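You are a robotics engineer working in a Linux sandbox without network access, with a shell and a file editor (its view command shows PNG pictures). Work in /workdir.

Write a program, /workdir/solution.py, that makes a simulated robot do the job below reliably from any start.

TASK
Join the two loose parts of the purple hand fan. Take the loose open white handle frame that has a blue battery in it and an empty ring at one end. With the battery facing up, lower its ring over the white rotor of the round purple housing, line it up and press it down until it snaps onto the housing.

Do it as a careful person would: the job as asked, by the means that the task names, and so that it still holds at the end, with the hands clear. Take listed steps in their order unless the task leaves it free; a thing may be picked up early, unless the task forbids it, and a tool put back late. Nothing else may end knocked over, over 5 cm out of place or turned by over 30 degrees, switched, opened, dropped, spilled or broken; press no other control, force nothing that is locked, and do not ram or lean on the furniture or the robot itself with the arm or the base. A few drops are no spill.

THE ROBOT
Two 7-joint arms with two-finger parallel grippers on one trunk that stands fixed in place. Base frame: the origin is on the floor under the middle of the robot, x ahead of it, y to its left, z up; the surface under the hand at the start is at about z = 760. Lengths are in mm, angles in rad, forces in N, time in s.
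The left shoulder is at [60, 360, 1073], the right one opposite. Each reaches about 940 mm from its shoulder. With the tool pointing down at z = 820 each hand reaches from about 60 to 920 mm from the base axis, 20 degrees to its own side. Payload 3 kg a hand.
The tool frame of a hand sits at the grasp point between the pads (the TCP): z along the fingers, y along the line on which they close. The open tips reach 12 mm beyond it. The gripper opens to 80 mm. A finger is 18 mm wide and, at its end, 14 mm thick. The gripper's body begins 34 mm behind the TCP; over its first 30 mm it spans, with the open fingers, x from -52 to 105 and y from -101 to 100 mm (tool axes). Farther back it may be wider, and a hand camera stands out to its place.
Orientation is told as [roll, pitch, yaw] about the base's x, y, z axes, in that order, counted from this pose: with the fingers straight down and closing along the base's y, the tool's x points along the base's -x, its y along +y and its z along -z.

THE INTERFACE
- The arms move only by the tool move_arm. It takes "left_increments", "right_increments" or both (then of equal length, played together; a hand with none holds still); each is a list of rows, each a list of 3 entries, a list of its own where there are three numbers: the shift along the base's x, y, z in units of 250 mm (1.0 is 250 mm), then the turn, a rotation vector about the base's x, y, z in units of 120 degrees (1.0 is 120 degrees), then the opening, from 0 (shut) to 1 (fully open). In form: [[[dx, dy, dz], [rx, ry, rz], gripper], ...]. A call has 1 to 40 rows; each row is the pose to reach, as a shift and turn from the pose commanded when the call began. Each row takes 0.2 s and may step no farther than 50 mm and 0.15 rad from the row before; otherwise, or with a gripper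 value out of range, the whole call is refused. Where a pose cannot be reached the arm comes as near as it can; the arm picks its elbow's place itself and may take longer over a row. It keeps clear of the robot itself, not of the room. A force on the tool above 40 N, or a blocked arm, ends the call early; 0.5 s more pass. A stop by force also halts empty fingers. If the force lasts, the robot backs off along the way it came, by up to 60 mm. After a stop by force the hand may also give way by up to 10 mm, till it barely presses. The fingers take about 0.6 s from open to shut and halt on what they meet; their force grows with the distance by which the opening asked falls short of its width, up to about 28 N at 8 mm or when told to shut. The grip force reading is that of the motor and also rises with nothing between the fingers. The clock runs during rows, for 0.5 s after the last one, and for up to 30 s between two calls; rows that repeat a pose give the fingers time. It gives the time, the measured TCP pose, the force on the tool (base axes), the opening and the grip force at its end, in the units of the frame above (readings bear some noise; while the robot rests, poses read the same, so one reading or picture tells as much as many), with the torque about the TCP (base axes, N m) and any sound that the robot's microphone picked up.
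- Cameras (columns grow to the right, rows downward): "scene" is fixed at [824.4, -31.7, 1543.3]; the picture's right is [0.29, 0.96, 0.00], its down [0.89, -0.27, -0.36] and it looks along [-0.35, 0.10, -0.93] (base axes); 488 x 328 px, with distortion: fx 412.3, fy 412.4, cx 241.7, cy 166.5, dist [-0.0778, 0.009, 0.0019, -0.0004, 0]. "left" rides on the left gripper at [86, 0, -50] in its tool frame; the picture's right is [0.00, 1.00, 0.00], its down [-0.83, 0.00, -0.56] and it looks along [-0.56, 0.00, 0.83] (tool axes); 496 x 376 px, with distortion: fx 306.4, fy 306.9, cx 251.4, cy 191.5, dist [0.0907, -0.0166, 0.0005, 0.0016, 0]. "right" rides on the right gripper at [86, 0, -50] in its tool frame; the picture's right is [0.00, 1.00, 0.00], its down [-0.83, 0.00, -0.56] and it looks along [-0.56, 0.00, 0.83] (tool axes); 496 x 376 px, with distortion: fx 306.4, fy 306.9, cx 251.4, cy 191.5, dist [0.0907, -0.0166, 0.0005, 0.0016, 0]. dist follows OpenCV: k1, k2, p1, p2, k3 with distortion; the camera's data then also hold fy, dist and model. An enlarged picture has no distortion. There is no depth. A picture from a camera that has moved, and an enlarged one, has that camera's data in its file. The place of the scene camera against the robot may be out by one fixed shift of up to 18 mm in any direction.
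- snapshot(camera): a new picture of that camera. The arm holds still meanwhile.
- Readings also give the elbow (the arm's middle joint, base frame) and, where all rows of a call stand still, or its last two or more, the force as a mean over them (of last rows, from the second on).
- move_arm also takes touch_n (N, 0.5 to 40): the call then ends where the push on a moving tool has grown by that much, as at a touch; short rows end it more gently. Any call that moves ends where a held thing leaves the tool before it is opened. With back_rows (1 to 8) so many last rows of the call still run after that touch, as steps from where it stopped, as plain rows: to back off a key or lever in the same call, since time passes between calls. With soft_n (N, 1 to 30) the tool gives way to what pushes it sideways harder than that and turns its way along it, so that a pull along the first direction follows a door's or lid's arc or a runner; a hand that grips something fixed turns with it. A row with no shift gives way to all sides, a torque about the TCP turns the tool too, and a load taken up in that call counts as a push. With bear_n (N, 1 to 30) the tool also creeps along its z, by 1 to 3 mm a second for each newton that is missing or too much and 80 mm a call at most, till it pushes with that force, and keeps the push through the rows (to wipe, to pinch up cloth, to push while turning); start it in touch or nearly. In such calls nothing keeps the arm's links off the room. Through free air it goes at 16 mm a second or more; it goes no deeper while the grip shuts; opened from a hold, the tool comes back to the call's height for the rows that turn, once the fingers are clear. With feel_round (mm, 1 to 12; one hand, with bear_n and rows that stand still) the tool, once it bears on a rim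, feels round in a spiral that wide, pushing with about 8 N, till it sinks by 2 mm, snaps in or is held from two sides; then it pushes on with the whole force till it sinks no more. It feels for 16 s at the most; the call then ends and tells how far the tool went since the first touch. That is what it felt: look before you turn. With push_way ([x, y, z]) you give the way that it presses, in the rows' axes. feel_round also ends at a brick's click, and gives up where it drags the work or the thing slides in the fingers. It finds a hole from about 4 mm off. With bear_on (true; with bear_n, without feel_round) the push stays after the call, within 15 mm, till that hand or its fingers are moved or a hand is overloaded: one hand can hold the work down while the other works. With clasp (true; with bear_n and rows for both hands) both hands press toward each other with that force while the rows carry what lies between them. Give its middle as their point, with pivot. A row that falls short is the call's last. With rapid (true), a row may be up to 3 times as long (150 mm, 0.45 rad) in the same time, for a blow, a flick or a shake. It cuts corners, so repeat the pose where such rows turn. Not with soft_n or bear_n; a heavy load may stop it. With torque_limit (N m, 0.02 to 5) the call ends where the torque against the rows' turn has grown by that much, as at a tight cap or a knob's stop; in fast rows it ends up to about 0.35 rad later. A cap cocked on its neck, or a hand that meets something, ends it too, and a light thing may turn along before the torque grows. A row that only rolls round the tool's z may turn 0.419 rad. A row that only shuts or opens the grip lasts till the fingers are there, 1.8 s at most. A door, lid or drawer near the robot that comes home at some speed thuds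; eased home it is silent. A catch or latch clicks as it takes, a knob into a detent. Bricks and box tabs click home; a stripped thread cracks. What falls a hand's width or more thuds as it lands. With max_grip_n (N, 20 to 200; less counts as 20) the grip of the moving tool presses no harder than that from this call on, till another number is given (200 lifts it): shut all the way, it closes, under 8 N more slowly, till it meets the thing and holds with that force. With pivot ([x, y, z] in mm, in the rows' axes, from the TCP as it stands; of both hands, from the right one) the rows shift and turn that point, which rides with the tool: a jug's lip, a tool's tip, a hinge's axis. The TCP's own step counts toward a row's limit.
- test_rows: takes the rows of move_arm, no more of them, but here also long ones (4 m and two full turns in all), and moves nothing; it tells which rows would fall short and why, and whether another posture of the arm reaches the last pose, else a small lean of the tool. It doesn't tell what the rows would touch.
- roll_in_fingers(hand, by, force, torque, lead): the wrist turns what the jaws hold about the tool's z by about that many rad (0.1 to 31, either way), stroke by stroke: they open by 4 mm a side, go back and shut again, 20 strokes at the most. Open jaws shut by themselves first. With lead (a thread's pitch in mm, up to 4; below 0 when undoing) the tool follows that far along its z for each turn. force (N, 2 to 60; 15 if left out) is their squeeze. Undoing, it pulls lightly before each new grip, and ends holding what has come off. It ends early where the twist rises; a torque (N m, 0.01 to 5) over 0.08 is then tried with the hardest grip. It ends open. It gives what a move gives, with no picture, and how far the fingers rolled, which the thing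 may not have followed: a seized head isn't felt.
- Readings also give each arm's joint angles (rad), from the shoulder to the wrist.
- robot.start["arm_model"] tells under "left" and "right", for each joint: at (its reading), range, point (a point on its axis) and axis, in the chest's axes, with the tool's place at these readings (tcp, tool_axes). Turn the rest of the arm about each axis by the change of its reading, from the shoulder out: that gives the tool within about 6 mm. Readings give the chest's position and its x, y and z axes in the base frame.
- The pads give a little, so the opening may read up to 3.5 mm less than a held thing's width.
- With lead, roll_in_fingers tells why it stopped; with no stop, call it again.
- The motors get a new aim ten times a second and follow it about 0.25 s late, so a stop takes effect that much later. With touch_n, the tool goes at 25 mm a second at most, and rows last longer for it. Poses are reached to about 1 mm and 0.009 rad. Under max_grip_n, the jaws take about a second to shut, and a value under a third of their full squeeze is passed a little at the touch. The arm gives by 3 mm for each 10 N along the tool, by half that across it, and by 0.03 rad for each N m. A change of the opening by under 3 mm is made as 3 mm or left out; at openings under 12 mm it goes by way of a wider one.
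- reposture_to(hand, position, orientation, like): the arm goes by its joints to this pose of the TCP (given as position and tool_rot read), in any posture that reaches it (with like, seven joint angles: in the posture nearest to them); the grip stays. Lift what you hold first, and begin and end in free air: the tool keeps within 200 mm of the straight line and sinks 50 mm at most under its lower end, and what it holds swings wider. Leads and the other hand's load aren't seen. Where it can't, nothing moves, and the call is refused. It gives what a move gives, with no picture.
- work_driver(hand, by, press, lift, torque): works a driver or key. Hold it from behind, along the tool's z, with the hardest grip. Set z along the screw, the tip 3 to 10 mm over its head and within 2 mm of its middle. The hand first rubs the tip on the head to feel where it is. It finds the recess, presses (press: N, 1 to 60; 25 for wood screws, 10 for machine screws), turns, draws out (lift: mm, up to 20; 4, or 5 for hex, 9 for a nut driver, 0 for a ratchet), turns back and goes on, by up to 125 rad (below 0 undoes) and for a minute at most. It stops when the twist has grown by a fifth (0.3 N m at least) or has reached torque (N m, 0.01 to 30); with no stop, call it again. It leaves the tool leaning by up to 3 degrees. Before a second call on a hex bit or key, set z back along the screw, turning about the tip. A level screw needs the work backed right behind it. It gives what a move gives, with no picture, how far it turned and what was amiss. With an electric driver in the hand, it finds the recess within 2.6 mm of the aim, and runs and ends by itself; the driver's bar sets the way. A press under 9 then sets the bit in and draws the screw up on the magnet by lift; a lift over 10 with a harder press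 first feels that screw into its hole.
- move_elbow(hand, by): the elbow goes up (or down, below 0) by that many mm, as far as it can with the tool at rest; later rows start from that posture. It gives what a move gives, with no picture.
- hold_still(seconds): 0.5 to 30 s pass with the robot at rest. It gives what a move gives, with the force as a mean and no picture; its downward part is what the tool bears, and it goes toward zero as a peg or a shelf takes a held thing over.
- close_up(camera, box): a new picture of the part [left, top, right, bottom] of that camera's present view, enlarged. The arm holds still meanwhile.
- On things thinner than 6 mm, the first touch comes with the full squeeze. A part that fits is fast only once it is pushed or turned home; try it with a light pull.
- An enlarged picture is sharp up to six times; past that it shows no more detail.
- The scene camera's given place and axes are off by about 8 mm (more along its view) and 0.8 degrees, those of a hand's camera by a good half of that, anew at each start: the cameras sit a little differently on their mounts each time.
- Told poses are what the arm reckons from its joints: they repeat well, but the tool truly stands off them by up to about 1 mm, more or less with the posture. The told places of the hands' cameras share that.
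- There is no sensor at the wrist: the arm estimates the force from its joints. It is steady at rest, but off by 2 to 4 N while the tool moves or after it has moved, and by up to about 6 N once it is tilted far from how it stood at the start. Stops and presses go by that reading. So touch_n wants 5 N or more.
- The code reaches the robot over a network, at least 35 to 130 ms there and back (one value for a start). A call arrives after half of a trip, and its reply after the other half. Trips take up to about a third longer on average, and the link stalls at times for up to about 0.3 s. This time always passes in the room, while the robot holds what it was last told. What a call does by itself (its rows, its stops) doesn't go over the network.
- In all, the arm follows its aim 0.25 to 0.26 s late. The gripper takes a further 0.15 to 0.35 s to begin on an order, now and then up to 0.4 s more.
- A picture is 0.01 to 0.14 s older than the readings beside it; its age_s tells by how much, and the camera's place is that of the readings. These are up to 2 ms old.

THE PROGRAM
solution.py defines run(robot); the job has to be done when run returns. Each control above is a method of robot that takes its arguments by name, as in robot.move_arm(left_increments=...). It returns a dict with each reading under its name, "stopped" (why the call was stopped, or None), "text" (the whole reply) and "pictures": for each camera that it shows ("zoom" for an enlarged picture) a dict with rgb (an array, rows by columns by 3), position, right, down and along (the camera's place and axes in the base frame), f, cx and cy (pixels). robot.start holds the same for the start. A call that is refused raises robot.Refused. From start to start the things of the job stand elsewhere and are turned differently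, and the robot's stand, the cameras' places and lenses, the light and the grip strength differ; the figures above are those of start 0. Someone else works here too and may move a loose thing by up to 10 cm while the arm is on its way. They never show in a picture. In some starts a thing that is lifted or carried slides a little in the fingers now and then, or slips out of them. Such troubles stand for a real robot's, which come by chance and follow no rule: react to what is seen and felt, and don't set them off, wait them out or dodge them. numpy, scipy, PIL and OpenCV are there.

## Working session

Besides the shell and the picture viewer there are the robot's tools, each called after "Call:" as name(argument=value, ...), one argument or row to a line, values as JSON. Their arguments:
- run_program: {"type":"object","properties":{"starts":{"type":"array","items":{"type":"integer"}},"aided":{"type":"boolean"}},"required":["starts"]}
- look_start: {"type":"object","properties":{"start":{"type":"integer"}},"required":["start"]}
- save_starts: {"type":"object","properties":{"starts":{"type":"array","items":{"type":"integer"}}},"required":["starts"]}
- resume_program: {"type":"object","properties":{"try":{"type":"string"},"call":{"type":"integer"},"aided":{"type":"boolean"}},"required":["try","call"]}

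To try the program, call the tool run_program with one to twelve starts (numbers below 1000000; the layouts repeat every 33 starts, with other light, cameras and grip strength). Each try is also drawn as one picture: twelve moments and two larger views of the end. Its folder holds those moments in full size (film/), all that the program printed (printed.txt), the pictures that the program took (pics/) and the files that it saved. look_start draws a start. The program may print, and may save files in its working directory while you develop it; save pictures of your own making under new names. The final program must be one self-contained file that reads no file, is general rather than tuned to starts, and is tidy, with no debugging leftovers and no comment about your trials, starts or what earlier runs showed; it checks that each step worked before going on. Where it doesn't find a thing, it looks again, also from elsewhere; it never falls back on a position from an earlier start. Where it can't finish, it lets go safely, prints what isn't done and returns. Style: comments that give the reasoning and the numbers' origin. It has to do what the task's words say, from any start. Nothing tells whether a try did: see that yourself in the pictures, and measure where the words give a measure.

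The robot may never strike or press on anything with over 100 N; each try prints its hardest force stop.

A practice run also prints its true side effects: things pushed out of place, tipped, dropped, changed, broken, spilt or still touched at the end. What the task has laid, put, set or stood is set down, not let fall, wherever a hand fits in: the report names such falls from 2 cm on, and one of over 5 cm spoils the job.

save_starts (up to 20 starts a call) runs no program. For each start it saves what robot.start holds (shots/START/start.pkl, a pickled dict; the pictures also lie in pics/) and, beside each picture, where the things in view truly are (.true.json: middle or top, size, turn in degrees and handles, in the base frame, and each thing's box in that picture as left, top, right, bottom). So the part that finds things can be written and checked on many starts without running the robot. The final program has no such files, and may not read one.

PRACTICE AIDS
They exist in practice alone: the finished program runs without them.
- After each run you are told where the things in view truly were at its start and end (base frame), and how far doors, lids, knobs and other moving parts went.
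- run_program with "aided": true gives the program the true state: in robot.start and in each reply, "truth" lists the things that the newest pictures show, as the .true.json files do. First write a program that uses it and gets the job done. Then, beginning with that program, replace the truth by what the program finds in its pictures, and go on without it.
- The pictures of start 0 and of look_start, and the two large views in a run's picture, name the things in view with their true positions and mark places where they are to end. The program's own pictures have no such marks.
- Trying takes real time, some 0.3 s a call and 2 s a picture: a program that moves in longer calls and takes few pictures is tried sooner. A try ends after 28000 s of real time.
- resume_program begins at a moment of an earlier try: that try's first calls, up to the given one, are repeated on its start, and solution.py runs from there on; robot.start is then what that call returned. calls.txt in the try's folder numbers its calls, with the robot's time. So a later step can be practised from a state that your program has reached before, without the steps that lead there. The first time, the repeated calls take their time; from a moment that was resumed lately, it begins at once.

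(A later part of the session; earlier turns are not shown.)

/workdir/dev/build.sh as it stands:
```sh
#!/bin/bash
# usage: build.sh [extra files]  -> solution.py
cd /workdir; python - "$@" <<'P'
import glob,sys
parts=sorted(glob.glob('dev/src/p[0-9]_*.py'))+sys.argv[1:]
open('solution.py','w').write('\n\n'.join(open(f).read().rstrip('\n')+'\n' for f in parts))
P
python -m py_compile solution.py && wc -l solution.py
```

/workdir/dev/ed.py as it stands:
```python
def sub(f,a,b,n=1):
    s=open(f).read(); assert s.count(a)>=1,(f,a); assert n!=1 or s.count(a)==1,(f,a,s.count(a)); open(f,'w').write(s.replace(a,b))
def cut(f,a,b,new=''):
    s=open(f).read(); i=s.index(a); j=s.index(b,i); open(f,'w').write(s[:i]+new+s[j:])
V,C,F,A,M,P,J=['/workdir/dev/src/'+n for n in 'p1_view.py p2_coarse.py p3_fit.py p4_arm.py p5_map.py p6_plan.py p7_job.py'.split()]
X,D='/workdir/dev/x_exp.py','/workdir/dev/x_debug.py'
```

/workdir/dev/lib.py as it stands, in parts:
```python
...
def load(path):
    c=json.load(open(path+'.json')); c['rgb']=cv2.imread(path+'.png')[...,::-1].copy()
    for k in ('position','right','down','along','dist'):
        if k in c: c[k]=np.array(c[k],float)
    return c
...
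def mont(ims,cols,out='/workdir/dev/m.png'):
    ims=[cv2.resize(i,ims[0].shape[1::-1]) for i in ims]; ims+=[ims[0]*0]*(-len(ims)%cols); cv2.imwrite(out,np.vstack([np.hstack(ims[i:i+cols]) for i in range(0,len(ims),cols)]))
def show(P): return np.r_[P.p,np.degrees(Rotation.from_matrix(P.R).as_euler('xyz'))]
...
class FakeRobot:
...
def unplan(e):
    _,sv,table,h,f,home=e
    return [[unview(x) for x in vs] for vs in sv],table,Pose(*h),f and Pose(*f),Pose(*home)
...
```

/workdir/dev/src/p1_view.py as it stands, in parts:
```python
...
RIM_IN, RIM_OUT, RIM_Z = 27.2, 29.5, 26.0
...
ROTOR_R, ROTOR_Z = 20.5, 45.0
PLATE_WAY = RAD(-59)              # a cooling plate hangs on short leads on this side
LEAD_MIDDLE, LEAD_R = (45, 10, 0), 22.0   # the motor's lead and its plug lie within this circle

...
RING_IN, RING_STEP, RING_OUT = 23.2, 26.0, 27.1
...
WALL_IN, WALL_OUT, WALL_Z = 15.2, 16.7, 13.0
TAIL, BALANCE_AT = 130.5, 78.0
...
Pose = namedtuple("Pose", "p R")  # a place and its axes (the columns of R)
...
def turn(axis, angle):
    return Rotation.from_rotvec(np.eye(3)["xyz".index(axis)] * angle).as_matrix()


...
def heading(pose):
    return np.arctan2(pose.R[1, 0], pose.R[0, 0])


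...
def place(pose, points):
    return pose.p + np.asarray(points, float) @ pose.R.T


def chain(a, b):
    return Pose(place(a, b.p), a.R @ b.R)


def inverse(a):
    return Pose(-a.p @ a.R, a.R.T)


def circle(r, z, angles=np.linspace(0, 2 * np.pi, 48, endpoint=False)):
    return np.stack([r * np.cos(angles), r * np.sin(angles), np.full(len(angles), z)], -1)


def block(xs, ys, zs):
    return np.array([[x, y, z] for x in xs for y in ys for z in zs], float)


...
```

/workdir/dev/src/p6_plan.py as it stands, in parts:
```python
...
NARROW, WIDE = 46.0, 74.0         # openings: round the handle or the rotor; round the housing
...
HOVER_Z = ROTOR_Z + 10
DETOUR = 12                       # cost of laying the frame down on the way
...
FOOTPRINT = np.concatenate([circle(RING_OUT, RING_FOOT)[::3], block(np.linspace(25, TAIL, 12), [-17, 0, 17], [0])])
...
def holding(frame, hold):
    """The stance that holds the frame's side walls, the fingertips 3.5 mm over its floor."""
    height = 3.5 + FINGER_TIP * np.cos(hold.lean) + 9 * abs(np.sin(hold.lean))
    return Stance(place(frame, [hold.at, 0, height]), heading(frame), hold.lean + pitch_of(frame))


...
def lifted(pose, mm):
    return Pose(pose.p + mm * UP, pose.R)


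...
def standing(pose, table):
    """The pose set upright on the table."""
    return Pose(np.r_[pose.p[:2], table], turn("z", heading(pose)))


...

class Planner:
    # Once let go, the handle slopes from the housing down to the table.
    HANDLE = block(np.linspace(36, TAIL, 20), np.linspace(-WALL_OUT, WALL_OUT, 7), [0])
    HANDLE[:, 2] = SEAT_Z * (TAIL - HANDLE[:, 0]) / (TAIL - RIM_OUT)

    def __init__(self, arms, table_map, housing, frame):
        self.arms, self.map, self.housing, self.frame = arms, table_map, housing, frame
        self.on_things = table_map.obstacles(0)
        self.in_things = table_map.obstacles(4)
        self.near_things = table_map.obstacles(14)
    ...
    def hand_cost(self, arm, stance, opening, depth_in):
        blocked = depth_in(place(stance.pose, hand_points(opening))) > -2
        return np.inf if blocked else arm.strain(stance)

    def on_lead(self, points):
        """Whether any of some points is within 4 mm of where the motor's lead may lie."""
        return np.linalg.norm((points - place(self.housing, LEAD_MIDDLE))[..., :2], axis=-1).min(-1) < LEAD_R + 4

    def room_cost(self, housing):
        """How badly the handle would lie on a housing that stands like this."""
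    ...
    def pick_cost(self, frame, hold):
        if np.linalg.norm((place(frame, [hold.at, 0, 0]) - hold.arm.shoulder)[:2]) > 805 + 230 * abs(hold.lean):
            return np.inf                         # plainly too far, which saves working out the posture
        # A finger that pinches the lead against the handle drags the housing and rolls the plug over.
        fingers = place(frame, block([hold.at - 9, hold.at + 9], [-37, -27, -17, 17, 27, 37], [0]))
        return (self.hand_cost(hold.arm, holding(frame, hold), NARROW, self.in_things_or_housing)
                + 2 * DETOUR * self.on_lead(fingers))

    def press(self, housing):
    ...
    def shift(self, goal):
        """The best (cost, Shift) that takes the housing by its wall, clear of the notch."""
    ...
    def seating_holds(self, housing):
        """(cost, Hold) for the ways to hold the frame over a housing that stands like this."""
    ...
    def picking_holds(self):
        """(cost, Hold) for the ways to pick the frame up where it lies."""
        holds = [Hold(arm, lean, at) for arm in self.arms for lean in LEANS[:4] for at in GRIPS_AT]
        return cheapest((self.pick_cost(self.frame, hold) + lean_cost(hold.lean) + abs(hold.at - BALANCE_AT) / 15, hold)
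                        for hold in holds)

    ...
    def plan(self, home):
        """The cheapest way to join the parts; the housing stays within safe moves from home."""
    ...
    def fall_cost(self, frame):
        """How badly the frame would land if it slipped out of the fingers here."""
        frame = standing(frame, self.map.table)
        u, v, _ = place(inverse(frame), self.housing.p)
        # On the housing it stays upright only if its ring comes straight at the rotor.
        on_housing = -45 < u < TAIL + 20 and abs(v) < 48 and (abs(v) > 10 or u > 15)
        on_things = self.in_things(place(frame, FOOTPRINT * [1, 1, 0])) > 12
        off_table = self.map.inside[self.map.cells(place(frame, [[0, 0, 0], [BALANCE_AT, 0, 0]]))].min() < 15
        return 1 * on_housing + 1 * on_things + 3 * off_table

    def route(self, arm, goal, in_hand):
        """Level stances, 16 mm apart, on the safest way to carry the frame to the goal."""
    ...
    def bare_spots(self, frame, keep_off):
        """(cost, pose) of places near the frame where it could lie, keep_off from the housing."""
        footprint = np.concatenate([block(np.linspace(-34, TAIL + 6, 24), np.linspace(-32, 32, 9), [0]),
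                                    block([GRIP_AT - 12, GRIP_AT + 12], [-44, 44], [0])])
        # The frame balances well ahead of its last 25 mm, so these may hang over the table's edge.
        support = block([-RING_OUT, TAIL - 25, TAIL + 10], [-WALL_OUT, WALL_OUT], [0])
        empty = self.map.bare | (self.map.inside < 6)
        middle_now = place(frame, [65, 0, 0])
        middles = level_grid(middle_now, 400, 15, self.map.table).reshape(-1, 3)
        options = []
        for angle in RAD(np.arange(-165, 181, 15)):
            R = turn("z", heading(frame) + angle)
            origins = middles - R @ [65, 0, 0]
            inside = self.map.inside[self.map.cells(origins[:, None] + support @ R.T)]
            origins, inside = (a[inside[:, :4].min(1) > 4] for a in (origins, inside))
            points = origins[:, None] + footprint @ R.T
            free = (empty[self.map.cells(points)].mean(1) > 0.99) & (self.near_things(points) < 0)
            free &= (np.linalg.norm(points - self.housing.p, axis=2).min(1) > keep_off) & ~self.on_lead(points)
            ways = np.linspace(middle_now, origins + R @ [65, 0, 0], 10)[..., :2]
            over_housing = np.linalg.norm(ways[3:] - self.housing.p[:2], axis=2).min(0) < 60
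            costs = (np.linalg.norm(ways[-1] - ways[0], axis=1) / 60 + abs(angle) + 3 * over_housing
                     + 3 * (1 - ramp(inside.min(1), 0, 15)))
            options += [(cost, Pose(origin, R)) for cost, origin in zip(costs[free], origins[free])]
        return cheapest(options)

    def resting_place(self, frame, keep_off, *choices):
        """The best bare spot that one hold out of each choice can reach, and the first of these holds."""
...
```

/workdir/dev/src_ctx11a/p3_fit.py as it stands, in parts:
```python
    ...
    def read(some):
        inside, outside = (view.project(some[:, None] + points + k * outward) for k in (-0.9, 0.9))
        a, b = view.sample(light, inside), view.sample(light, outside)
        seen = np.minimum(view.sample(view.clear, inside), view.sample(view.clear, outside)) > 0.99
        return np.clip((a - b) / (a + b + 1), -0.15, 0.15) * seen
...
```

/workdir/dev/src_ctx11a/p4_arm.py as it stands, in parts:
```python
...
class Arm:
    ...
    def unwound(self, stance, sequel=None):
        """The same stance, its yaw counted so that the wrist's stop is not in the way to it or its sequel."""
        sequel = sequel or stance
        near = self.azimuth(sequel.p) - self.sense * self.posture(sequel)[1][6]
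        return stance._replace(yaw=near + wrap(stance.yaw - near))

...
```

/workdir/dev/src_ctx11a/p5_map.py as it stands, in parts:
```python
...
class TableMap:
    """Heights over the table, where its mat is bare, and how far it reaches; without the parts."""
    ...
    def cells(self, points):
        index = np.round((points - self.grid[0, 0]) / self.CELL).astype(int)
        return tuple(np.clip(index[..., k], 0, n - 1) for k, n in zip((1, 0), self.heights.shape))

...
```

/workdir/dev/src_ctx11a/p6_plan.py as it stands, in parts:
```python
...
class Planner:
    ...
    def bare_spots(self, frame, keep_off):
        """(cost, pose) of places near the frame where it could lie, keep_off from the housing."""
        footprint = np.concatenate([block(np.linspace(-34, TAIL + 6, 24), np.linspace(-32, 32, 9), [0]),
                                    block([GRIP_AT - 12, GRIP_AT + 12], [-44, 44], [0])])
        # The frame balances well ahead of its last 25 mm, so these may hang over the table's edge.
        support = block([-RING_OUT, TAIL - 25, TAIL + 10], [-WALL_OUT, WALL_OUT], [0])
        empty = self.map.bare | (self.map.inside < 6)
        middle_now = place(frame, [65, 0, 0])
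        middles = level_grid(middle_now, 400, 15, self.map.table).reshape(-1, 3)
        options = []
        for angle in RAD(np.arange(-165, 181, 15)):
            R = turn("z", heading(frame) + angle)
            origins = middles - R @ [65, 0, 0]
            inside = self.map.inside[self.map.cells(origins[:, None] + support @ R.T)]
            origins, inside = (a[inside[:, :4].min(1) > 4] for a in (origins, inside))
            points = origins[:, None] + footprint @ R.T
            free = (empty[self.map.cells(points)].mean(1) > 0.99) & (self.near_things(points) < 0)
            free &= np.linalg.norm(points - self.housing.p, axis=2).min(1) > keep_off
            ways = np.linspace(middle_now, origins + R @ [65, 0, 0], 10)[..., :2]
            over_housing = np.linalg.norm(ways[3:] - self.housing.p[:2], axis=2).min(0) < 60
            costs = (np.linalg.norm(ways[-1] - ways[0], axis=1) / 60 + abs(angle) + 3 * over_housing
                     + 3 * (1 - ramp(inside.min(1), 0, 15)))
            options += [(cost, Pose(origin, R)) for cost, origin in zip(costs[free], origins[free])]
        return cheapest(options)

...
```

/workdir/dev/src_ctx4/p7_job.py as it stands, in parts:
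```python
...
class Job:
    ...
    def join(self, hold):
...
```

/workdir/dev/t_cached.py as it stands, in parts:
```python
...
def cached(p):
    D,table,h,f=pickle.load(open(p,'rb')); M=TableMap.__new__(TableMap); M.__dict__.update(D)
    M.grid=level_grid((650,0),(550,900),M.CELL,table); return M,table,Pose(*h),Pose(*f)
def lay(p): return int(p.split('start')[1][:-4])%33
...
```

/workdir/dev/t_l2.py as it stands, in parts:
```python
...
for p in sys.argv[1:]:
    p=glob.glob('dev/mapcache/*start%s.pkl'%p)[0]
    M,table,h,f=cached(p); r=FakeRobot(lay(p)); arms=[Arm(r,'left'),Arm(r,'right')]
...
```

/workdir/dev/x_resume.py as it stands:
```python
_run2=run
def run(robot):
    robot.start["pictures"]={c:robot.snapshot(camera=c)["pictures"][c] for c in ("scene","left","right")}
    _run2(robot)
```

```bash
cd /workdir && cat dev/src/p4_arm.py
```

```text
# ---------------------------------------------------------------------------------- the arms

TOOL_DOWN = np.diag([-1., 1., -1.])
CAMERA_AT = np.array([86., 0., -50.])          # in the tool's axes
CAMERA_SLANT = np.arctan2(0.5613, 0.8277)      # a pitch of this much makes it look straight down
CAMERA_AXES = np.array([[0, 1, 0], [-0.8277, 0, -0.5613], [-0.5613, 0, 0.8277]]).T
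FINGER_TIP = 12.0


class Stance(namedtuple("Stance", "p yaw pitch")):
    """A pose of the hand. Its camera looks along yaw; pitch leans the wrist that way."""

    @property
    def pose(self):
        return Pose(self.p, turn("z", self.yaw) @ turn("y", self.pitch) @ TOOL_DOWN)

    def raised(self, mm):
        return self._replace(p=self.p + mm * UP)


def stance_of(pose):
    R = pose.R @ TOOL_DOWN
    return Stance(pose.p, np.arctan2(-R[0, 1], R[1, 1]), np.arctan2(-R[2, 0], R[2, 2]))


def looking_at(point, distance, yaw, pitch):
    """The stance that has the point in the middle of the hand camera's picture."""
    R = Stance(point, yaw, pitch).pose.R
    return Stance(point - R @ (CAMERA_AT + distance * CAMERA_AXES[:, 2]), yaw, pitch)


def corner(a, b, opposite):
    """The angle between two sides of a triangle."""
    return np.arccos(np.clip((a * a + b * b - opposite * opposite) / (2 * a * b), -1, 1))


def between(a, b, share):
    return Stance(*(x + (y - x) * share for x, y in zip(a, b)))


def path_through(stances, stride):
    """Steps short enough for one row each, without the first stance."""
    path = []
    for a, b in zip(stances, stances[1:]):
        steps = max(np.linalg.norm(b.p - a.p) / stride, np.hypot(b.yaw - a.yaw, b.pitch - a.pitch) / 0.13)
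        n = int(np.ceil(steps - 1e-6))
        path += [between(a, b, k / n) for k in range(1, n + 1)]
    return path or [stances[-1]]


class Arm:
    # From the arm model: shoulder to elbow and elbow to wrist, the angles of the links' axes to
    # these lines, and the wrist's offsets across and along the tool.
    UPPER, FORE, UPPER_ANGLE, FORE_ANGLE = 326.6, 392.8, 0.255, 0.212
    WRIST_ACROSS, WRIST_ALONG = 88.0, 207.0
    LONGEST = 713.0                            # a little short of the straight arm

    def __init__(self, robot, side):
        self.robot, self.side, self.reading = robot, side, robot.start
        model = robot.start["arm_model"][side]
        chest = Pose(np.array(robot.start["chest position"]), np.array(robot.start["chest axes"]).T)
        self.shoulder = place(chest, model["point"][0])
        self.roll_range = model["range"][6]
        # One arm is the other's mirror image: its joints 1, 3, 5 and 7 count the other way round.
        self.sense = np.sign(model["axis"][0][2])
        self.opening = min(self.read("finger_gap"), 80.)
        self.heard_snap = False
        self.adopt_reading()

    def read(self, name):
        return self.reading[f"{self.side}_{name}"]

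    @property
    def tool(self):
        R = Rotation.from_euler("xyz", self.read("tool_rot")).as_matrix() @ TOOL_DOWN
        return Pose(np.array(self.read("position"), float), R)

    def azimuth(self, point):
        return np.arctan2(*(point - self.shoulder)[1::-1])

    def adopt_reading(self):
        """After a stop the pose last commanded is about where the hand stands."""
        self.aim = stance_of(self.tool)
        near = self.azimuth(self.aim.p) - self.sense * self.read("joint angles")[6]
        self.aim = self.aim._replace(yaw=near + wrap(self.aim.yaw - near))
        self.commanded, self.settled = self.tool, False

    def posture(self, stance):
        """With the elbow on top: the distance from shoulder to wrist, and the seven joints."""
        R = stance.pose.R
        flange = stance.p - self.WRIST_ALONG * R[:, 2]
        across = way(self.azimuth(flange))
        for _ in range(5):
            reach = flange - self.WRIST_ACROSS * across - self.shoulder
            stretch = np.linalg.norm(reach)
            rise = np.arcsin(reach[2] / stretch)
            slope = rise - corner(self.FORE, stretch, self.UPPER) - self.FORE_ANGLE
            forearm = np.cos(slope) * unit(reach * [1, 1, 0]) + np.sin(slope) * UP
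            across = unit(forearm - forearm @ R[:, 2] * R[:, 2])
        upper = np.pi / 2 - rise - corner(self.UPPER, stretch, self.FORE) - self.UPPER_ANGLE
        elbow_axis, wrist_axis = np.cross(UP, forearm), np.cross(forearm, R[:, 2])
        twist = np.arctan2(np.cross(elbow_axis, wrist_axis) @ forearm, elbow_axis @ wrist_axis)
        middle = np.mean(self.roll_range)
        roll = middle + wrap(self.sense * np.arctan2(across @ R[:, 1], -across @ R[:, 0]) - middle)
        return stretch, [self.sense * np.arctan2(reach[1], reach[0]), upper, 0., np.pi / 2 - slope - upper,
                         self.sense * twist, np.arccos(forearm @ R[:, 2]), roll]

    def strain(self, stance):
        """0 for an easy pose, more for an awkward one, infinite out of reach."""
        stretch, joints = self.posture(stance)
        # Each hand keeps to its side of the parked other one; a straight wrist turns wildly.
        if (stretch > self.LONGEST or stance.p[1] * np.sign(self.shoulder[1]) < -210
                or joints[5] < 0.3 or abs(joints[4]) > 1.4):
            return np.inf
        # Near the last joint's stop the elbow has to swing aside.
        at_stop = max(self.roll_range[0] + 0.1 - joints[6], joints[6] - self.roll_range[1] + 0.1, 0)
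        return max(stretch - 695, 0) / 6 + 8 * at_stop + 10 * max(0.1 - joints[1], 0)

    def reaches(self, stance):
        """Less strict than strain(), so that a planned pose still passes after a small correction."""
        stretch, joints = self.posture(stance)
        return stretch < self.LONGEST + 4 and joints[5] > 0.1

    def unwound(self, stance, sequel=None):
        """The same stance, its yaw counted so that the wrist's stop is not in the way to it or its sequel."""
        sequel = sequel or stance
        near = self.azimuth(sequel.p) - self.sense * self.posture(sequel)[1][6]
        return stance._replace(yaw=near + wrap(stance.yaw - near))

    def facing(self, stance):
        """The same stance, its yaw counted so that the hand turns to it the short way."""
        return stance._replace(yaw=self.aim.yaw + wrap(stance.yaw - self.aim.yaw))

    def within_reach(self, stance):
        excess = self.posture(stance)[0] - self.LONGEST
        return stance._replace(p=stance.p - max(excess, 0) * way(self.azimuth(stance.p)))

    def route(self, goal, height):
        """Up to the height, across, and down to the goal."""
        start, end = (s.raised(max(height - s.p[2], 0)) for s in (self.aim, goal))
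        via = [end]
        if abs(end.yaw - start.yaw) > 1:
            # A wide turn is made with the hand upright, which keeps the wrist bent.
            via = [between(start, end, k)._replace(pitch=0.) for k in (0.25, 0.75)] + via
        return [start, *[self.within_reach(s) for s in path_through([start] + via, 40)], goal]

    def travel(self, goal, height, **options):
        stop = self.move(*self.route(goal, height), **options)
        if stop:
            raise Trouble(f"the {self.side} arm stopped on its way: {stop}")
        if self.is_twisted() and self.strain(goal) < 0.5:
            self.reading = self.robot.move_elbow(hand=self.side, by=150)

    def is_twisted(self):
        """Whether the elbow has swung aside, where the posture above no longer holds."""
        return abs(self.read("joint angles")[2]) > 0.7

    def reposture(self, stance):
        self.reading = self.robot.reposture_to(
            hand=self.side, position=list(stance.p), orientation=[0., stance.pitch, wrap(stance.yaw)],
            like=[float(angle) for angle in self.posture(stance)[1]])
        self.adopt_reading()

    def play(self, stances, opening, **options):
        rows = [[list((s.p - self.commanded.p) / 250),
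                 list(Rotation.from_matrix(s.pose.R @ self.commanded.R.T).as_rotvec() / RAD(120)),
                 opening / 80] for s in stances]
        # A stop may leave the hand rolled aside, which can take more than one row to undo.
        first = np.array(rows[0][1])
        extra = int(np.linalg.norm(first) * RAD(120) / 0.145)
        rows = [[[0, 0, 0], list(first * (k + 1) / (extra + 1)), opening / 80] for k in range(extra)] + rows
        self.reading = self.robot.move_arm(**{self.side + "_increments": rows}, **options)
        self.opening, self.aim, self.commanded = opening, stances[-1], stances[-1].pose
        fell_short = "out of reach" in self.reading["text"]
        if self.reading["stopped"] or fell_short:
            self.adopt_reading()
        elif not self.settled and np.linalg.norm(self.read("ft_force")) < 3.5:
            # The reading at a stop is some mm off; the end of the next free move tells it exactly.
            if np.linalg.norm(self.tool.p - self.commanded.p) > 1:
                self.commanded = self.tool
            self.settled = True
        self.heard_snap |= "snap" in str(self.reading.get("heard"))
        return self.reading["stopped"] or ("out of reach" if fell_short else None)

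    def move(self, *stances, opening=None, stride=45., **options):
        """Go through the stances; returns why the arm stopped early, or None."""
        path = path_through((self.aim, *stances), stride)
        path.append(path[-1])                     # the arm follows late, so the last row is repeated
        for k in range(0, len(path), 20):         # 20 rows stay within half a turn
            stop = self.play(path[k:k + 20], self.opening if opening is None else opening, **options)
            if stop:
                return stop
        return None
```

```bash
cd /workdir && cp -r dev/src dev/src_ctx12a && python - <<'E'
exec(open('dev/ed.py').read())
sub(V,'''LEAD_MIDDLE, LEAD_R = (45, 10, 0), 22.0   # the motor's lead and its plug lie within this circle''',
'''LEAD_MIDDLE = (45, 10, 0)         # the motor's lead leaves by the notch and bends aside to its plug
LEAD = np.concatenate([np.linspace([30, 0, 0], [42, 0, 0], 5), np.linspace([42, 0, 0], [56, 24, 0], 10)])''')
sub(P,'''    def on_lead(self, points):
        """Whether any of some points is within 4 mm of where the motor's lead may lie."""
        return np.linalg.norm((points - place(self.housing, LEAD_MIDDLE))[..., :2], axis=-1).min(-1) < LEAD_R + 4

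''','')
sub(P,'''        fingers = place(frame, block([hold.at - 9, hold.at + 9], [-37, -27, -17, 17, 27, 37], [0]))
        return (self.hand_cost(hold.arm, holding(frame, hold), NARROW, self.in_things_or_housing)
                + 2 * DETOUR * self.on_lead(fingers))
''','''        u, v, _ = place(inverse(frame), place(self.housing, LEAD)).T
        pinches = ((abs(u - hold.at) < 13) & (abs(v) < NARROW / 2 + 9)).any()
        return self.hand_cost(hold.arm, holding(frame, hold), NARROW, self.in_things_or_housing) + 2 * DETOUR * pinches
''')
sub(P,'''            free &= (np.linalg.norm(points - self.housing.p, axis=2).min(1) > keep_off) & ~self.on_lead(points)
''','''            free &= np.linalg.norm(points - self.housing.p, axis=2).min(1) > keep_off
            free &= np.linalg.norm(points - place(self.housing, LEAD[-1]), axis=2).min(1) > 12
''')
E
cat > dev/t_risk.py <<'E'
exec(open('dev/t_cached.py').read().split("def one(p)")[0])
def one(p):
    M,table,h,f=cached(p); home=h
    r=FakeRobot(lay(p)); arms=[Arm(r,'left'),Arm(r,'right')]
    t=time.process_time(); s='L%d %s'%(lay(p),p.split('start')[1][:-4]); tot=0
    def go(P,hold,f,goal):
        nonlocal tot
        a=hold.arm; a.aim=a.unwound(holding(f,hold)); ih=chain(inverse(a.aim.pose),f)
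        R=P.route(a,a.unwound(holding(goal,hold)),ih)
        c=[int(P.fall_cost(chain(x.pose,ih))) for x in R]; tot+=sum(c)
        return '['+''.join(map(str,c))+']'
    for _ in range(4):
        P=Planner(arms,M,h,f); pl=P.plan(home)
        if pl is None: s+=' NOPLAN'; break
        if pl.shift:
            a,b=pl.shift.path[0],pl.shift.path[-1]; h=Pose(np.r_[b.p[:2],table],turn('z',b.yaw-a.yaw)@h.R); s+=' shift%.0f'%np.degrees(b.yaw-a.yaw)
        elif not pl.direct:
            spot,hold=P.resting_place(f,RIM_OUT+15,P.picking_holds()[:6],P.seating_holds(h)[:6] or [(0,pl.hold)])
            if spot is None: s+=' NOREST'; break
            q=chain(inverse(h),spot)
            s+=' relay@%d(%.0f,%.0f,%.0f)'%(hold.at,*q.p[:2],np.degrees(heading(q)))+go(P,hold,f,lifted(spot,14)); f=spot
        else: s+=' join'+go(P,pl.hold,f,lifted(h,HOVER_Z)); break
    return s+f' {time.process_time()-t:.0f}s',tot
if __name__=='__main__':
    ps=sorted(glob.glob('dev/mapcache/*.pkl'),key=lay); seen=set(); ps=[p for p in ps if not (lay(p) in seen or seen.add(lay(p)))]
    if sys.argv[1:]: ps=[p for p in ps if str(lay(p)) in sys.argv[1:]]
    with Pool(2) as p:
        T=0
        for l,t in p.imap(one,ps): print(l,flush=True); T+=t
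        print('total',T)
E
OMP_NUM_THREADS=1 timeout 560 python dev/t_risk.py | tee /tmp/risk_before.txt
```

```text
L0 99 shift17 join[00000000000000000000000000] 1s
L1 100 shift17 relay@84(267,-38,107)[000000000000] join[000000000000000000000000000] 6s
L2 134 shift26 relay@84(234,312,-138)[00000000000000] join[0000000000000000000000001100001] 5s
L3 102 relay@124(-91,-89,89)[00011111100000000] join[00011111111100] 4s
L4 70 shift17 join[00001111100] 2s
L5 71 relay@98(26,120,-151)[000000000] join[00000000000000000000000011000000000] 8s
L6 105 shift26 join[000000111111110000] 1s
L7 106 relay@84(-299,39,-18)[000000000000] join[0000000000000000000000001110] 4s
L8 74 relay@84(155,-265,64)[00000000000000] join[0000000000000000000000] 5s
L9 108 join[000000000000] 0s
L10 76 join[0000000000011111110] 1s
L11 77 relay@112(222,6,96)[0000000000] join[0000000000000000000] 7s
L12 78 shift0 relay@84(83,-91,-51)[000000000000] join[000000000000000] 13s
L13 13 shift-9 relay@84(-310,82,-84)[000000000000] join[0000000000000000000010000000000111111111100] 7s
L14 113 shift26 relay@98(-254,-39,-63)[000000000000] join[00000000000000000000000000000000000000000000000021110] 6s
L15 81 shift-17 join[000000000000000000] 1s
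L16 82 shift-9 relay@84(-78,-150,-11)[0000000000] join[0000000000000000000000] 7s
L17 83 join[000000000000000000000] 0s
L18 84 shift26 join[000000000000000000333333333333301111100] 3s
L19 85 shift-9 join[00000000001000111133333333333333311111100] 2s
L20 86 join[33333330000000001110] 2s
L21 87 relay@98(101,-199,54)[000000000000] join[0000000000000000] 5s
L22 88 join[0000000000000011100000011111100] 1s
L23 89 join[00000111100] 1s
L24 24 relay@98(63,-72,-9)[00000000000] join[000000000000] 8s
L25 124 shift26 join[0000000000000000000111110000000000001000011110] 3s
L26 125 shift17 relay@84(-52,115,127)[000000000000000] join[00000000000000000000011111100] 9s
L27 93 join[0000000000000000000000000] 1s
L28 94 relay@84(-99,-6,78)[01110000001111110000] join[000000000000011110] 8s
L29 29 shift-17 join[000000001110] 1s
L30 96 relay@112(91,115,-80)[0000000011111100000] join[00000000000000000] 5s
L31 130 relay@84(101,258,-118)[000000000000] join[000000000000000000000000000000000000000] 5s
L32 98 join[000000000000000000000000001110] 1s
total 237
```

```bash
cd /workdir && cat > dev/t_064.py <<'E'
exec(open('dev/lib.py').read())
d=sys.argv[1]; k=int(sys.argv[2])
E=[e for e in pickle.load(open(d+'/log.pkl','rb')) if e[0]=='plan']
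sv,table,h,f,home=unplan(E[k]); M=TableMap(sv,table,h,f)
D={k:v for k,v in M.__dict__.items() if k!='grid'}; D['inside']=D['inside'].astype('f4')
pickle.dump((D,table,tuple(h),tuple(f)),open('dev/mapcache/%s'%sys.argv[3],'wb'))
print(show(h),show(f),show(chain(inverse(h),f)))
E
python dev/t_064.py runs/064_start155 0 x064_start155.pkl; grep -n "PLAN\|REST\|Trouble" runs/064_start155/log.txt | head
cat > dev/t_draw.py <<'E'
exec(open('dev/t_cached.py').read().split("def one(p)")[0])
def one(p):
    M,table,h,f=cached(p); home=h; f0=f
    r=FakeRobot(lay(p)); arms=[Arm(r,'left'),Arm(r,'right')]; routes=[]; s=os.path.basename(p)[:-4]
    def go(P,hold,f,goal):
        a=hold.arm; a.aim=a.unwound(holding(f,hold)); ih=chain(inverse(a.aim.pose),f)
        R=P.route(a,a.unwound(holding(goal,hold)),ih); routes.append([chain(x.pose,ih) for x in R])
        return '['+''.join(str(int(P.fall_cost(x))) for x in routes[-1])+']'
    for _ in range(4):
        P=Planner(arms,M,h,f); pl=P.plan(home)
        if pl is None: break
        if pl.shift:
            a,b=pl.shift.path[0],pl.shift.path[-1]; h=Pose(np.r_[b.p[:2],table],turn('z',b.yaw-a.yaw)@h.R)
        elif not pl.direct:
            spot,hold=P.resting_place(f,RIM_OUT+15,P.picking_holds()[:6],P.seating_holds(h)[:6] or [(0,pl.hold)])
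            if spot is None: break
            s+=' relay@%d'%hold.at+go(P,hold,f,lifted(spot,14)); f=spot
        else: s+=' join'+go(P,pl.hold,f,lifted(h,HOVER_Z)); break
    hm=cv2.applyColorMap(np.clip(M.heights*3.5,0,255).astype('u1'),cv2.COLORMAP_JET)
    hm[(M.heights<7)]=60; hm[(M.heights<7)&M.bare]=(0,110,0); hm[(M.inside==0)&(M.heights<7)]=0
    im=np.ascontiguousarray(hm); px=lambda q: np.stack(M.cells(q)[::-1],-1).astype(np.int32)
    cv2.polylines(im,[px(place(h,circle(RIM_OUT,0)))],True,(255,0,255),2)
    for R,c in zip(routes[::-1],[(0,255,255),(0,0,255),(255,0,255)]):
        for x in R:
            a,b=px(place(x,[[0,0,0],[TAIL,0,0]])); cv2.line(im,tuple(a.tolist()),tuple(b.tolist()),c,1); cv2.circle(im,tuple(a.tolist()),2,c,-1)
    c=px((h.p+f0.p)/2); im=im[c[1]-130:c[1]+130,c[0]-150:c[0]+150].copy(); cv2.putText(im,'L%d'%lay(p),(3,15),0,.5,(255,255,255))
    return s,im
if __name__=='__main__':
    ps=[sorted(glob.glob('dev/mapcache/*start%s.pkl'%a))[-1] for a in sys.argv[1:]]
    with Pool(2) as p: out=p.map(one,ps)
    for s,_ in out: print(s)
    mont([o[1] for o in out],4)
E
OMP_NUM_THREADS=1 python dev/t_draw.py 155 102 105 76 13 84 85 88 89 125 94 96
```

```text
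[704.33 -82.17 759.99   0.     0.    60.11] [770.   -72.   759.99   0.     0.   118.  ] [ 41.54 -51.86   0.     0.     0.    57.89]
16:  PLAN (12.0, 'right', 0, np.False_, None) room 0
18:  REST (array([ 770.04, -334.73,  759.99,    0.  ,    0.  ,   58.  ]), 'right', 0, 98)
57:  PLAN (12.0, 'right', 0, np.False_, None) room 0
59:  REST (array([ 724.8 , -213.84,  759.99,    0.  ,    0.  ,  135.  ]), 'right', 0, 84)
76:  PLAN (0.0, 'right', 0, np.True_, None) room 0
x064_start155 relay@98[00000000000111111000] join[00000110000011111100]
035_start102 relay@124[00011111100000000] join[00011111111100]
035_start105 join[000000111111110000]
029_start76 join[0000000000011111110]
026_start13 relay@84[000000000000] join[0000000000000000000010000000000111111111100]
032_start84 join[000000000000000000333333333333301111100]
032_start85 join[00000000001000111133333333333333311111100]
032_start88 join[0000000000000011100000011111100]
032_start89 join[00000111100]
035_start125 relay@84[000000000000000] join[00000000000000000000011111100]
033_start94 relay@84[01110000001111110000] join[000000000000011110]
033_start96 relay@112[0000000011111100000] join[00000000000000000]
```

View /workdir/dev/m.png

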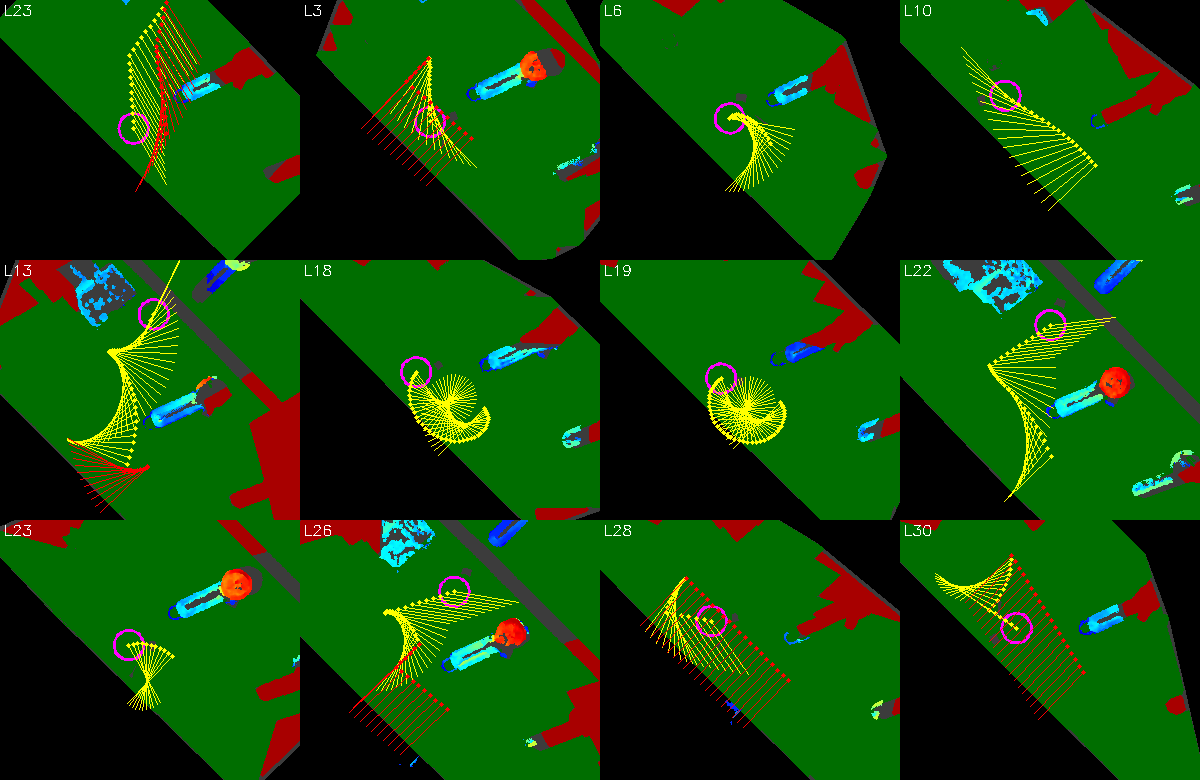

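```bash
cd /workdir && cp -r dev/src dev/src_ctx12b && python - <<'E'
exec(open('dev/ed.py').read())
sub('dev/t_risk.py',"c=[int(P.fall_cost(chain(x.pose,ih))) for x in R]; tot+=sum(c)\n        return '['+''.join(map(str,c))+']'",
"""c=''
        for x in R:
            F=standing(chain(x.pose,ih),table); u,v,_=place(inverse(F),P.housing.p)
            off=M.inside[M.cells(place(F,[[0,0,0],[BALANCE_AT,0,0]]))].min()<15
            c+='H' if 20<u<TAIL+15 and abs(v)<40 else 'E' if off else 't' if P.in_things(place(F,FOOTPRINT*[1,1,0]))>12 else 'r' if -45<u<TAIL+20 and abs(v)<48 and (abs(v)>10 or u>15) else '.'
        tot+=c
        return '['+c+']'""")
sub('dev/t_risk.py',"tot=0","tot=''")
sub('dev/t_risk.py',"T=0","T=''")
sub('dev/t_risk.py',"print('total',T)","print('total',{k:T.count(k) for k in 'HEtr.'})")
sub('dev/t_risk.py',"if not (lay(p) in seen or seen.add(lay(p)))]","if 'x064' in p or not (lay(p) in seen or seen.add(lay(p)))]")
sub('dev/t_risk.py',"key=lay)","key=lambda p:(lay(p),p))")
E
OMP_NUM_THREADS=1 timeout 560 python dev/t_risk.py | tee /tmp/risk_before.txt
```

```text
L0 66 shift17 join[...........................] 1s
L1 67 shift17 relay@84(291,-39,120)[..............] join[............................] 5s
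L2 68 shift26 relay@98(252,248,-169)[..........] join[.....................r.....] 4s
L3 69 relay@98(-113,-87,91)[...HHHHHH.....] join[....rHHHHHHH..] 4s
L4 70 shift17 join[....rHHHH..] 2s
L5 71 relay@98(26,120,-151)[.........] join[........................rr.........] 7s
L6 72 shift26 join[.......rrrrrrr.....] 1s
L7 73 relay@84(-308,19,-4)[..............] join[........................rrr.] 5s
L8 74 relay@84(155,-265,64)[..............] join[......................] 6s
L9 75 join[............] 0s
L10 76 join[...........HHHHHHr.] 1s
L11 77 relay@112(222,6,96)[..........] join[...................] 9s
L12 78 shift0 relay@84(83,-91,-51)[............] join[...............] 13s
L13 13 shift-9 relay@84(-310,82,-84)[............] join[....................t..........rHHHHHHHHH..] 10s
L14 14 shift26 relay@84(-208,-147,135)[..............EEEEEEEEEEEEEEEEEEEEE............] join[...........................tHHr.] 5s
L15 81 shift-17 join[..................] 1s
L16 82 shift-9 relay@84(-78,-150,-11)[..........] join[......................] 6s
L17 83 join[.....................] 1s
L18 84 shift26 join[..................EEEEEEEEEEEEE.rrrrr..] 3s
L19 85 shift-9 join[..........r...rrHrEEEEEEEEEEEEEEErrrrrr..] 2s
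L20 86 join[EEEEEEE.........rrr.] 2s
L21 87 relay@98(101,-199,54)[............] join[................] 6s
L22 88 join[..............ttt......rHHHHH..] 1s
L23 89 join[.....rrrr..] 0s
L23 155 relay@98(-186,-183,-2)[...........tttttt...] join[.....tt.....rHHHHH..] 4s
L24 24 relay@98(63,-72,-9)[...........] join[............] 8s
L25 25 shift26 join[...................ttttt............t...rHHr.] 2s
L26 26 shift17 relay@84(-131,202,37)[..............EEEEEEEEEEEEEEEEEEEEE...] join[..............rHHHHH..] 8s
L27 27 join[........................] 1s
L28 94 relay@84(-99,-6,78)[.ttt......rHHHHH....] join[.............rHHr.] 7s
L29 29 shift-17 join[........rrr.] 1s
L30 96 relay@112(91,115,-80)[........HHHHHH.....] join[.................] 6s
L31 130 relay@84(101,258,-118)[............] join[.......................................] 4s
L32 32 join[..........................rrr.] 1s
total {'H': 65, 'E': 77, 't': 22, 'r': 54, '.': 889}
```

```bash
cd /workdir && python - <<'E'
exec(open('dev/ed.py').read())
sub(P,'''        on_things = self.in_things(place(frame, FOOTPRINT * [1, 1, 0])) > 12
''','''        on_things = self.in_things(place(frame, FOOTPRINT * [1, 1, 0])) > 12
''')
sub(P,"return 1 * on_housing + 1 * on_things + 3 * off_table","return 1 * on_housing + 2 * over_rotor(u, v) + 1 * on_things + 3 * off_table")
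sub(P,'''class Planner:
''','''def over_rotor(u, v):
    """Whether the handle is over a rotor at (u, v) in the frame's axes; falling there, it may roll right over."""
    return (u > RING_IN) & (u < TAIL + 15) & (abs(v) < ROTOR_R + WALL_OUT + 3)


class Planner:
''')
E
OMP_NUM_THREADS=1 timeout 560 python dev/t_risk.py > /tmp/risk_a.txt; diff <(sed 's/ [0-9]*s$//' /tmp/risk_before.txt) <(sed 's/ [0-9]*s$//' /tmp/risk_a.txt)
```

```text
4c4
< L3 69 relay@98(-113,-87,91)[...HHHHHH.....] join[....rHHHHHHH..]
---
> L3 69 relay@98(-113,-87,91)[...HHHHHH.....] join[..............tttt...rHHr.]
11c11
< L10 76 join[...........HHHHHHr.]
---
> L10 76 join[..............rHrrrrr.E.rrrr.]
14c14
< L13 13 shift-9 relay@84(-310,82,-84)[............] join[....................t..........rHHHHHHHHH..]
---
> L13 13 shift-9 relay@84(-310,82,-84)[............] join[...........................ttttttttttttttttttrr.]
23c23
< L22 88 join[..............ttt......rHHHHH..]
---
> L22 88 join[................ttttt.......rHHr.]
25c25
< L23 155 relay@98(-186,-183,-2)[...........tttttt...] join[.....tt.....rHHHHH..]
---
> L23 155 relay@98(-186,-183,-2)[...........tttttt...] join[...ttttt.....rHHr.]
28c28
< L26 26 shift17 relay@84(-131,202,37)[..............EEEEEEEEEEEEEEEEEEEEE...] join[..............rHHHHH..]
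---
> L26 26 shift17 relay@84(-131,202,37)[..............EEEEEEEEEEEEEEEEEEEEE...] join[.........tttt..rHHr.]
32c32
< L30 96 relay@112(91,115,-80)[........HHHHHH.....] join[.................]
---
> L30 96 relay@112(91,115,-80)[........HHHHHr......] join[.................]
35c35
< total {'H': 65, 'E': 77, 't': 22, 'r': 54, '.': 889}
---
> total {'H': 36, 'E': 78, 't': 52, 'r': 69, '.': 898}
```

```bash
cd /workdir && rm -r dev/src && cp -r dev/src_ctx12b dev/src && ALL=1 OMP_NUM_THREADS=1 timeout 570 python dev/t_cached.py > /tmp/after.txt; diff <(sed 's/ [0-9]*s$//' /tmp/before.txt | sort) <(sed 's/ [0-9]*s$//' /tmp/after.txt | sort); dev/build.sh dev/x_debug.py dev/x_resume.py
```

```text
21,22c21,22
< L2 101 shift(r0,-29/24=37mm,26deg,c93) relay join(r0,c12,room12)
< L2 101 shift(r0,-29/24=37mm,26deg,c93) relay join(r0,c12,room12)
---
> L2 101 shift(r0,-29/24=37mm,26deg,c92) relay join(r0,c12,room12)
> L2 101 shift(r0,-29/24=37mm,26deg,c92) relay join(r0,c12,room12)
24,25c24,25
< L2 2 shift(r0,-29/24=37mm,26deg,c93) relay join(r0,c12,room12)
< L2 35 shift(r0,-29/24=37mm,26deg,c93) relay join(r0,c12,room12)
---
> L2 2 shift(r0,-29/24=37mm,26deg,c92) relay join(r0,c12,room12)
> L2 35 shift(r0,-29/24=37mm,26deg,c92) relay join(r0,c12,room12)
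30a31
> L23 155 relay join(r0,c0,room0)
1796 solution.py
```

Call:
resume_program(
  try="053_start155",
  call=47,
)

```text
start 155: the program ran to its end; ended at 184 s after 52 calls; force stops 0; side effects: none; picture: runs/065_start155/film.png
truly, at the start (base frame, mm): motor housing middle [705.0, -83.0, 773.0], turned 151.0 degrees; square hanging loop middle [593.0, -262.0, 761.0], turned 159.0 degrees; fan rotor middle [705.0, -83.0, 793.0], turned to 0.0 degrees (shut 0.0, open 360.0); motor lead middle [718.0, -44.0, 775.0]; cooling plate middle [751.0, -81.0, 762.0], turned 85.0 degrees; motor plug middle [711.0, -22.0, 763.0], turned 139.0 degrees; screw tray middle [634.0, -443.0, 773.0], turned -129.0 degrees; screw tray middle [709.0, -396.0, 773.0], turned -131.0 degrees; round hanging loop middle [800.0, -147.0, 769.0], turned -115.0 degrees; fan button middle [755.0, -44.0, 768.0], slid to -0.0 (shut 0.0, open 1.0); battery cell middle [733.0, 3.0, 772.0], turned -135.0 degrees; handle frame middle [757.0, -22.0, 771.0], turned -135.0 degrees; long carton flap middle [664.0, 336.0, 648.0], turned to 215.6 degrees (shut 0.0, open 180.0); handle frame middle [879.0, -185.0, 781.0], turned -115.0 degrees; outer carton flap middle [672.0, 333.0, 622.0], turned to 213.6 degrees (shut 0.0, open 180.0); rear shell middle [879.0, -185.0, 793.0], turned -115.0 degrees
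truly, at the end (base frame, mm): motor housing middle [705.0, -81.0, 776.0], turned 150.0 degrees; driver bit middle [504.0, -595.0, 778.0], turned to 0.0 degrees (shut 0.0, open 360.0); small screw middle [521.0, -524.0, 761.0], turned -149.0 degrees; small screw middle [521.0, -517.0, 761.0], turned 141.0 degrees; small screw middle [526.0, -507.0, 761.0], turned -124.0 degrees; small screw middle [519.0, -503.0, 761.0], turned 91.0 degrees; screw tray middle [634.0, -443.0, 773.0], turned -129.0 degrees; electric screwdriver middle [405.0, -546.0, 778.0], turned -116.0 degrees; screw tray middle [709.0, -396.0, 773.0], turned -131.0 degrees; air speed tester middle [457.0, -821.0, 778.0], turned -135.0 degrees; rear shell middle [698.0, 587.0, 663.0], turned 135.0 degrees; rear shell middle [676.0, 635.0, 663.0], turned -45.0 degrees; square hanging loop middle [593.0, -262.0, 761.0], turned 159.0 degrees; rear shell middle [772.0, 516.0, 663.0], turned 135.0 degrees; rear shell middle [748.0, 563.0, 663.0], turned -45.0 degrees; rear shell middle [822.0, 493.0, 663.0], turned -44.0 degrees
truly, parts that move: fan rotor turns from 0 (shut) to 360 (open) degrees: 0 at the start, 0 to 0.5 on the way, 0.2 at the end; fan button slides from 0 (shut) to 1 (open) mm: -0 at the start, -0 to -0 on the way, -0 at the end; long carton flap turns from 0 (shut) to 180 (open) degrees: 215.6 at the start, 215.6 to 215.6 on the way, 215.6 at the end; outer carton flap turns from 0 (shut) to 180 (open) degrees: 213.6 at the start, 213.6 to 213.6 on the way, 213.6 at the end; fan rotor turns from 0 (shut) to 360 (open) degrees: 0 at the start, 0 to 0 on the way, 0 at the end; fan rotor turns from 0 (shut) to 360 (open) degrees: -0 at the start, -0 to -0 on the way, -0 at the end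; driver bit turns from 0 (shut) to 360 (open) degrees: 0 at the start, 0 to 0 on the way, 0 at the end
The frame is snapped onto the housing.
```

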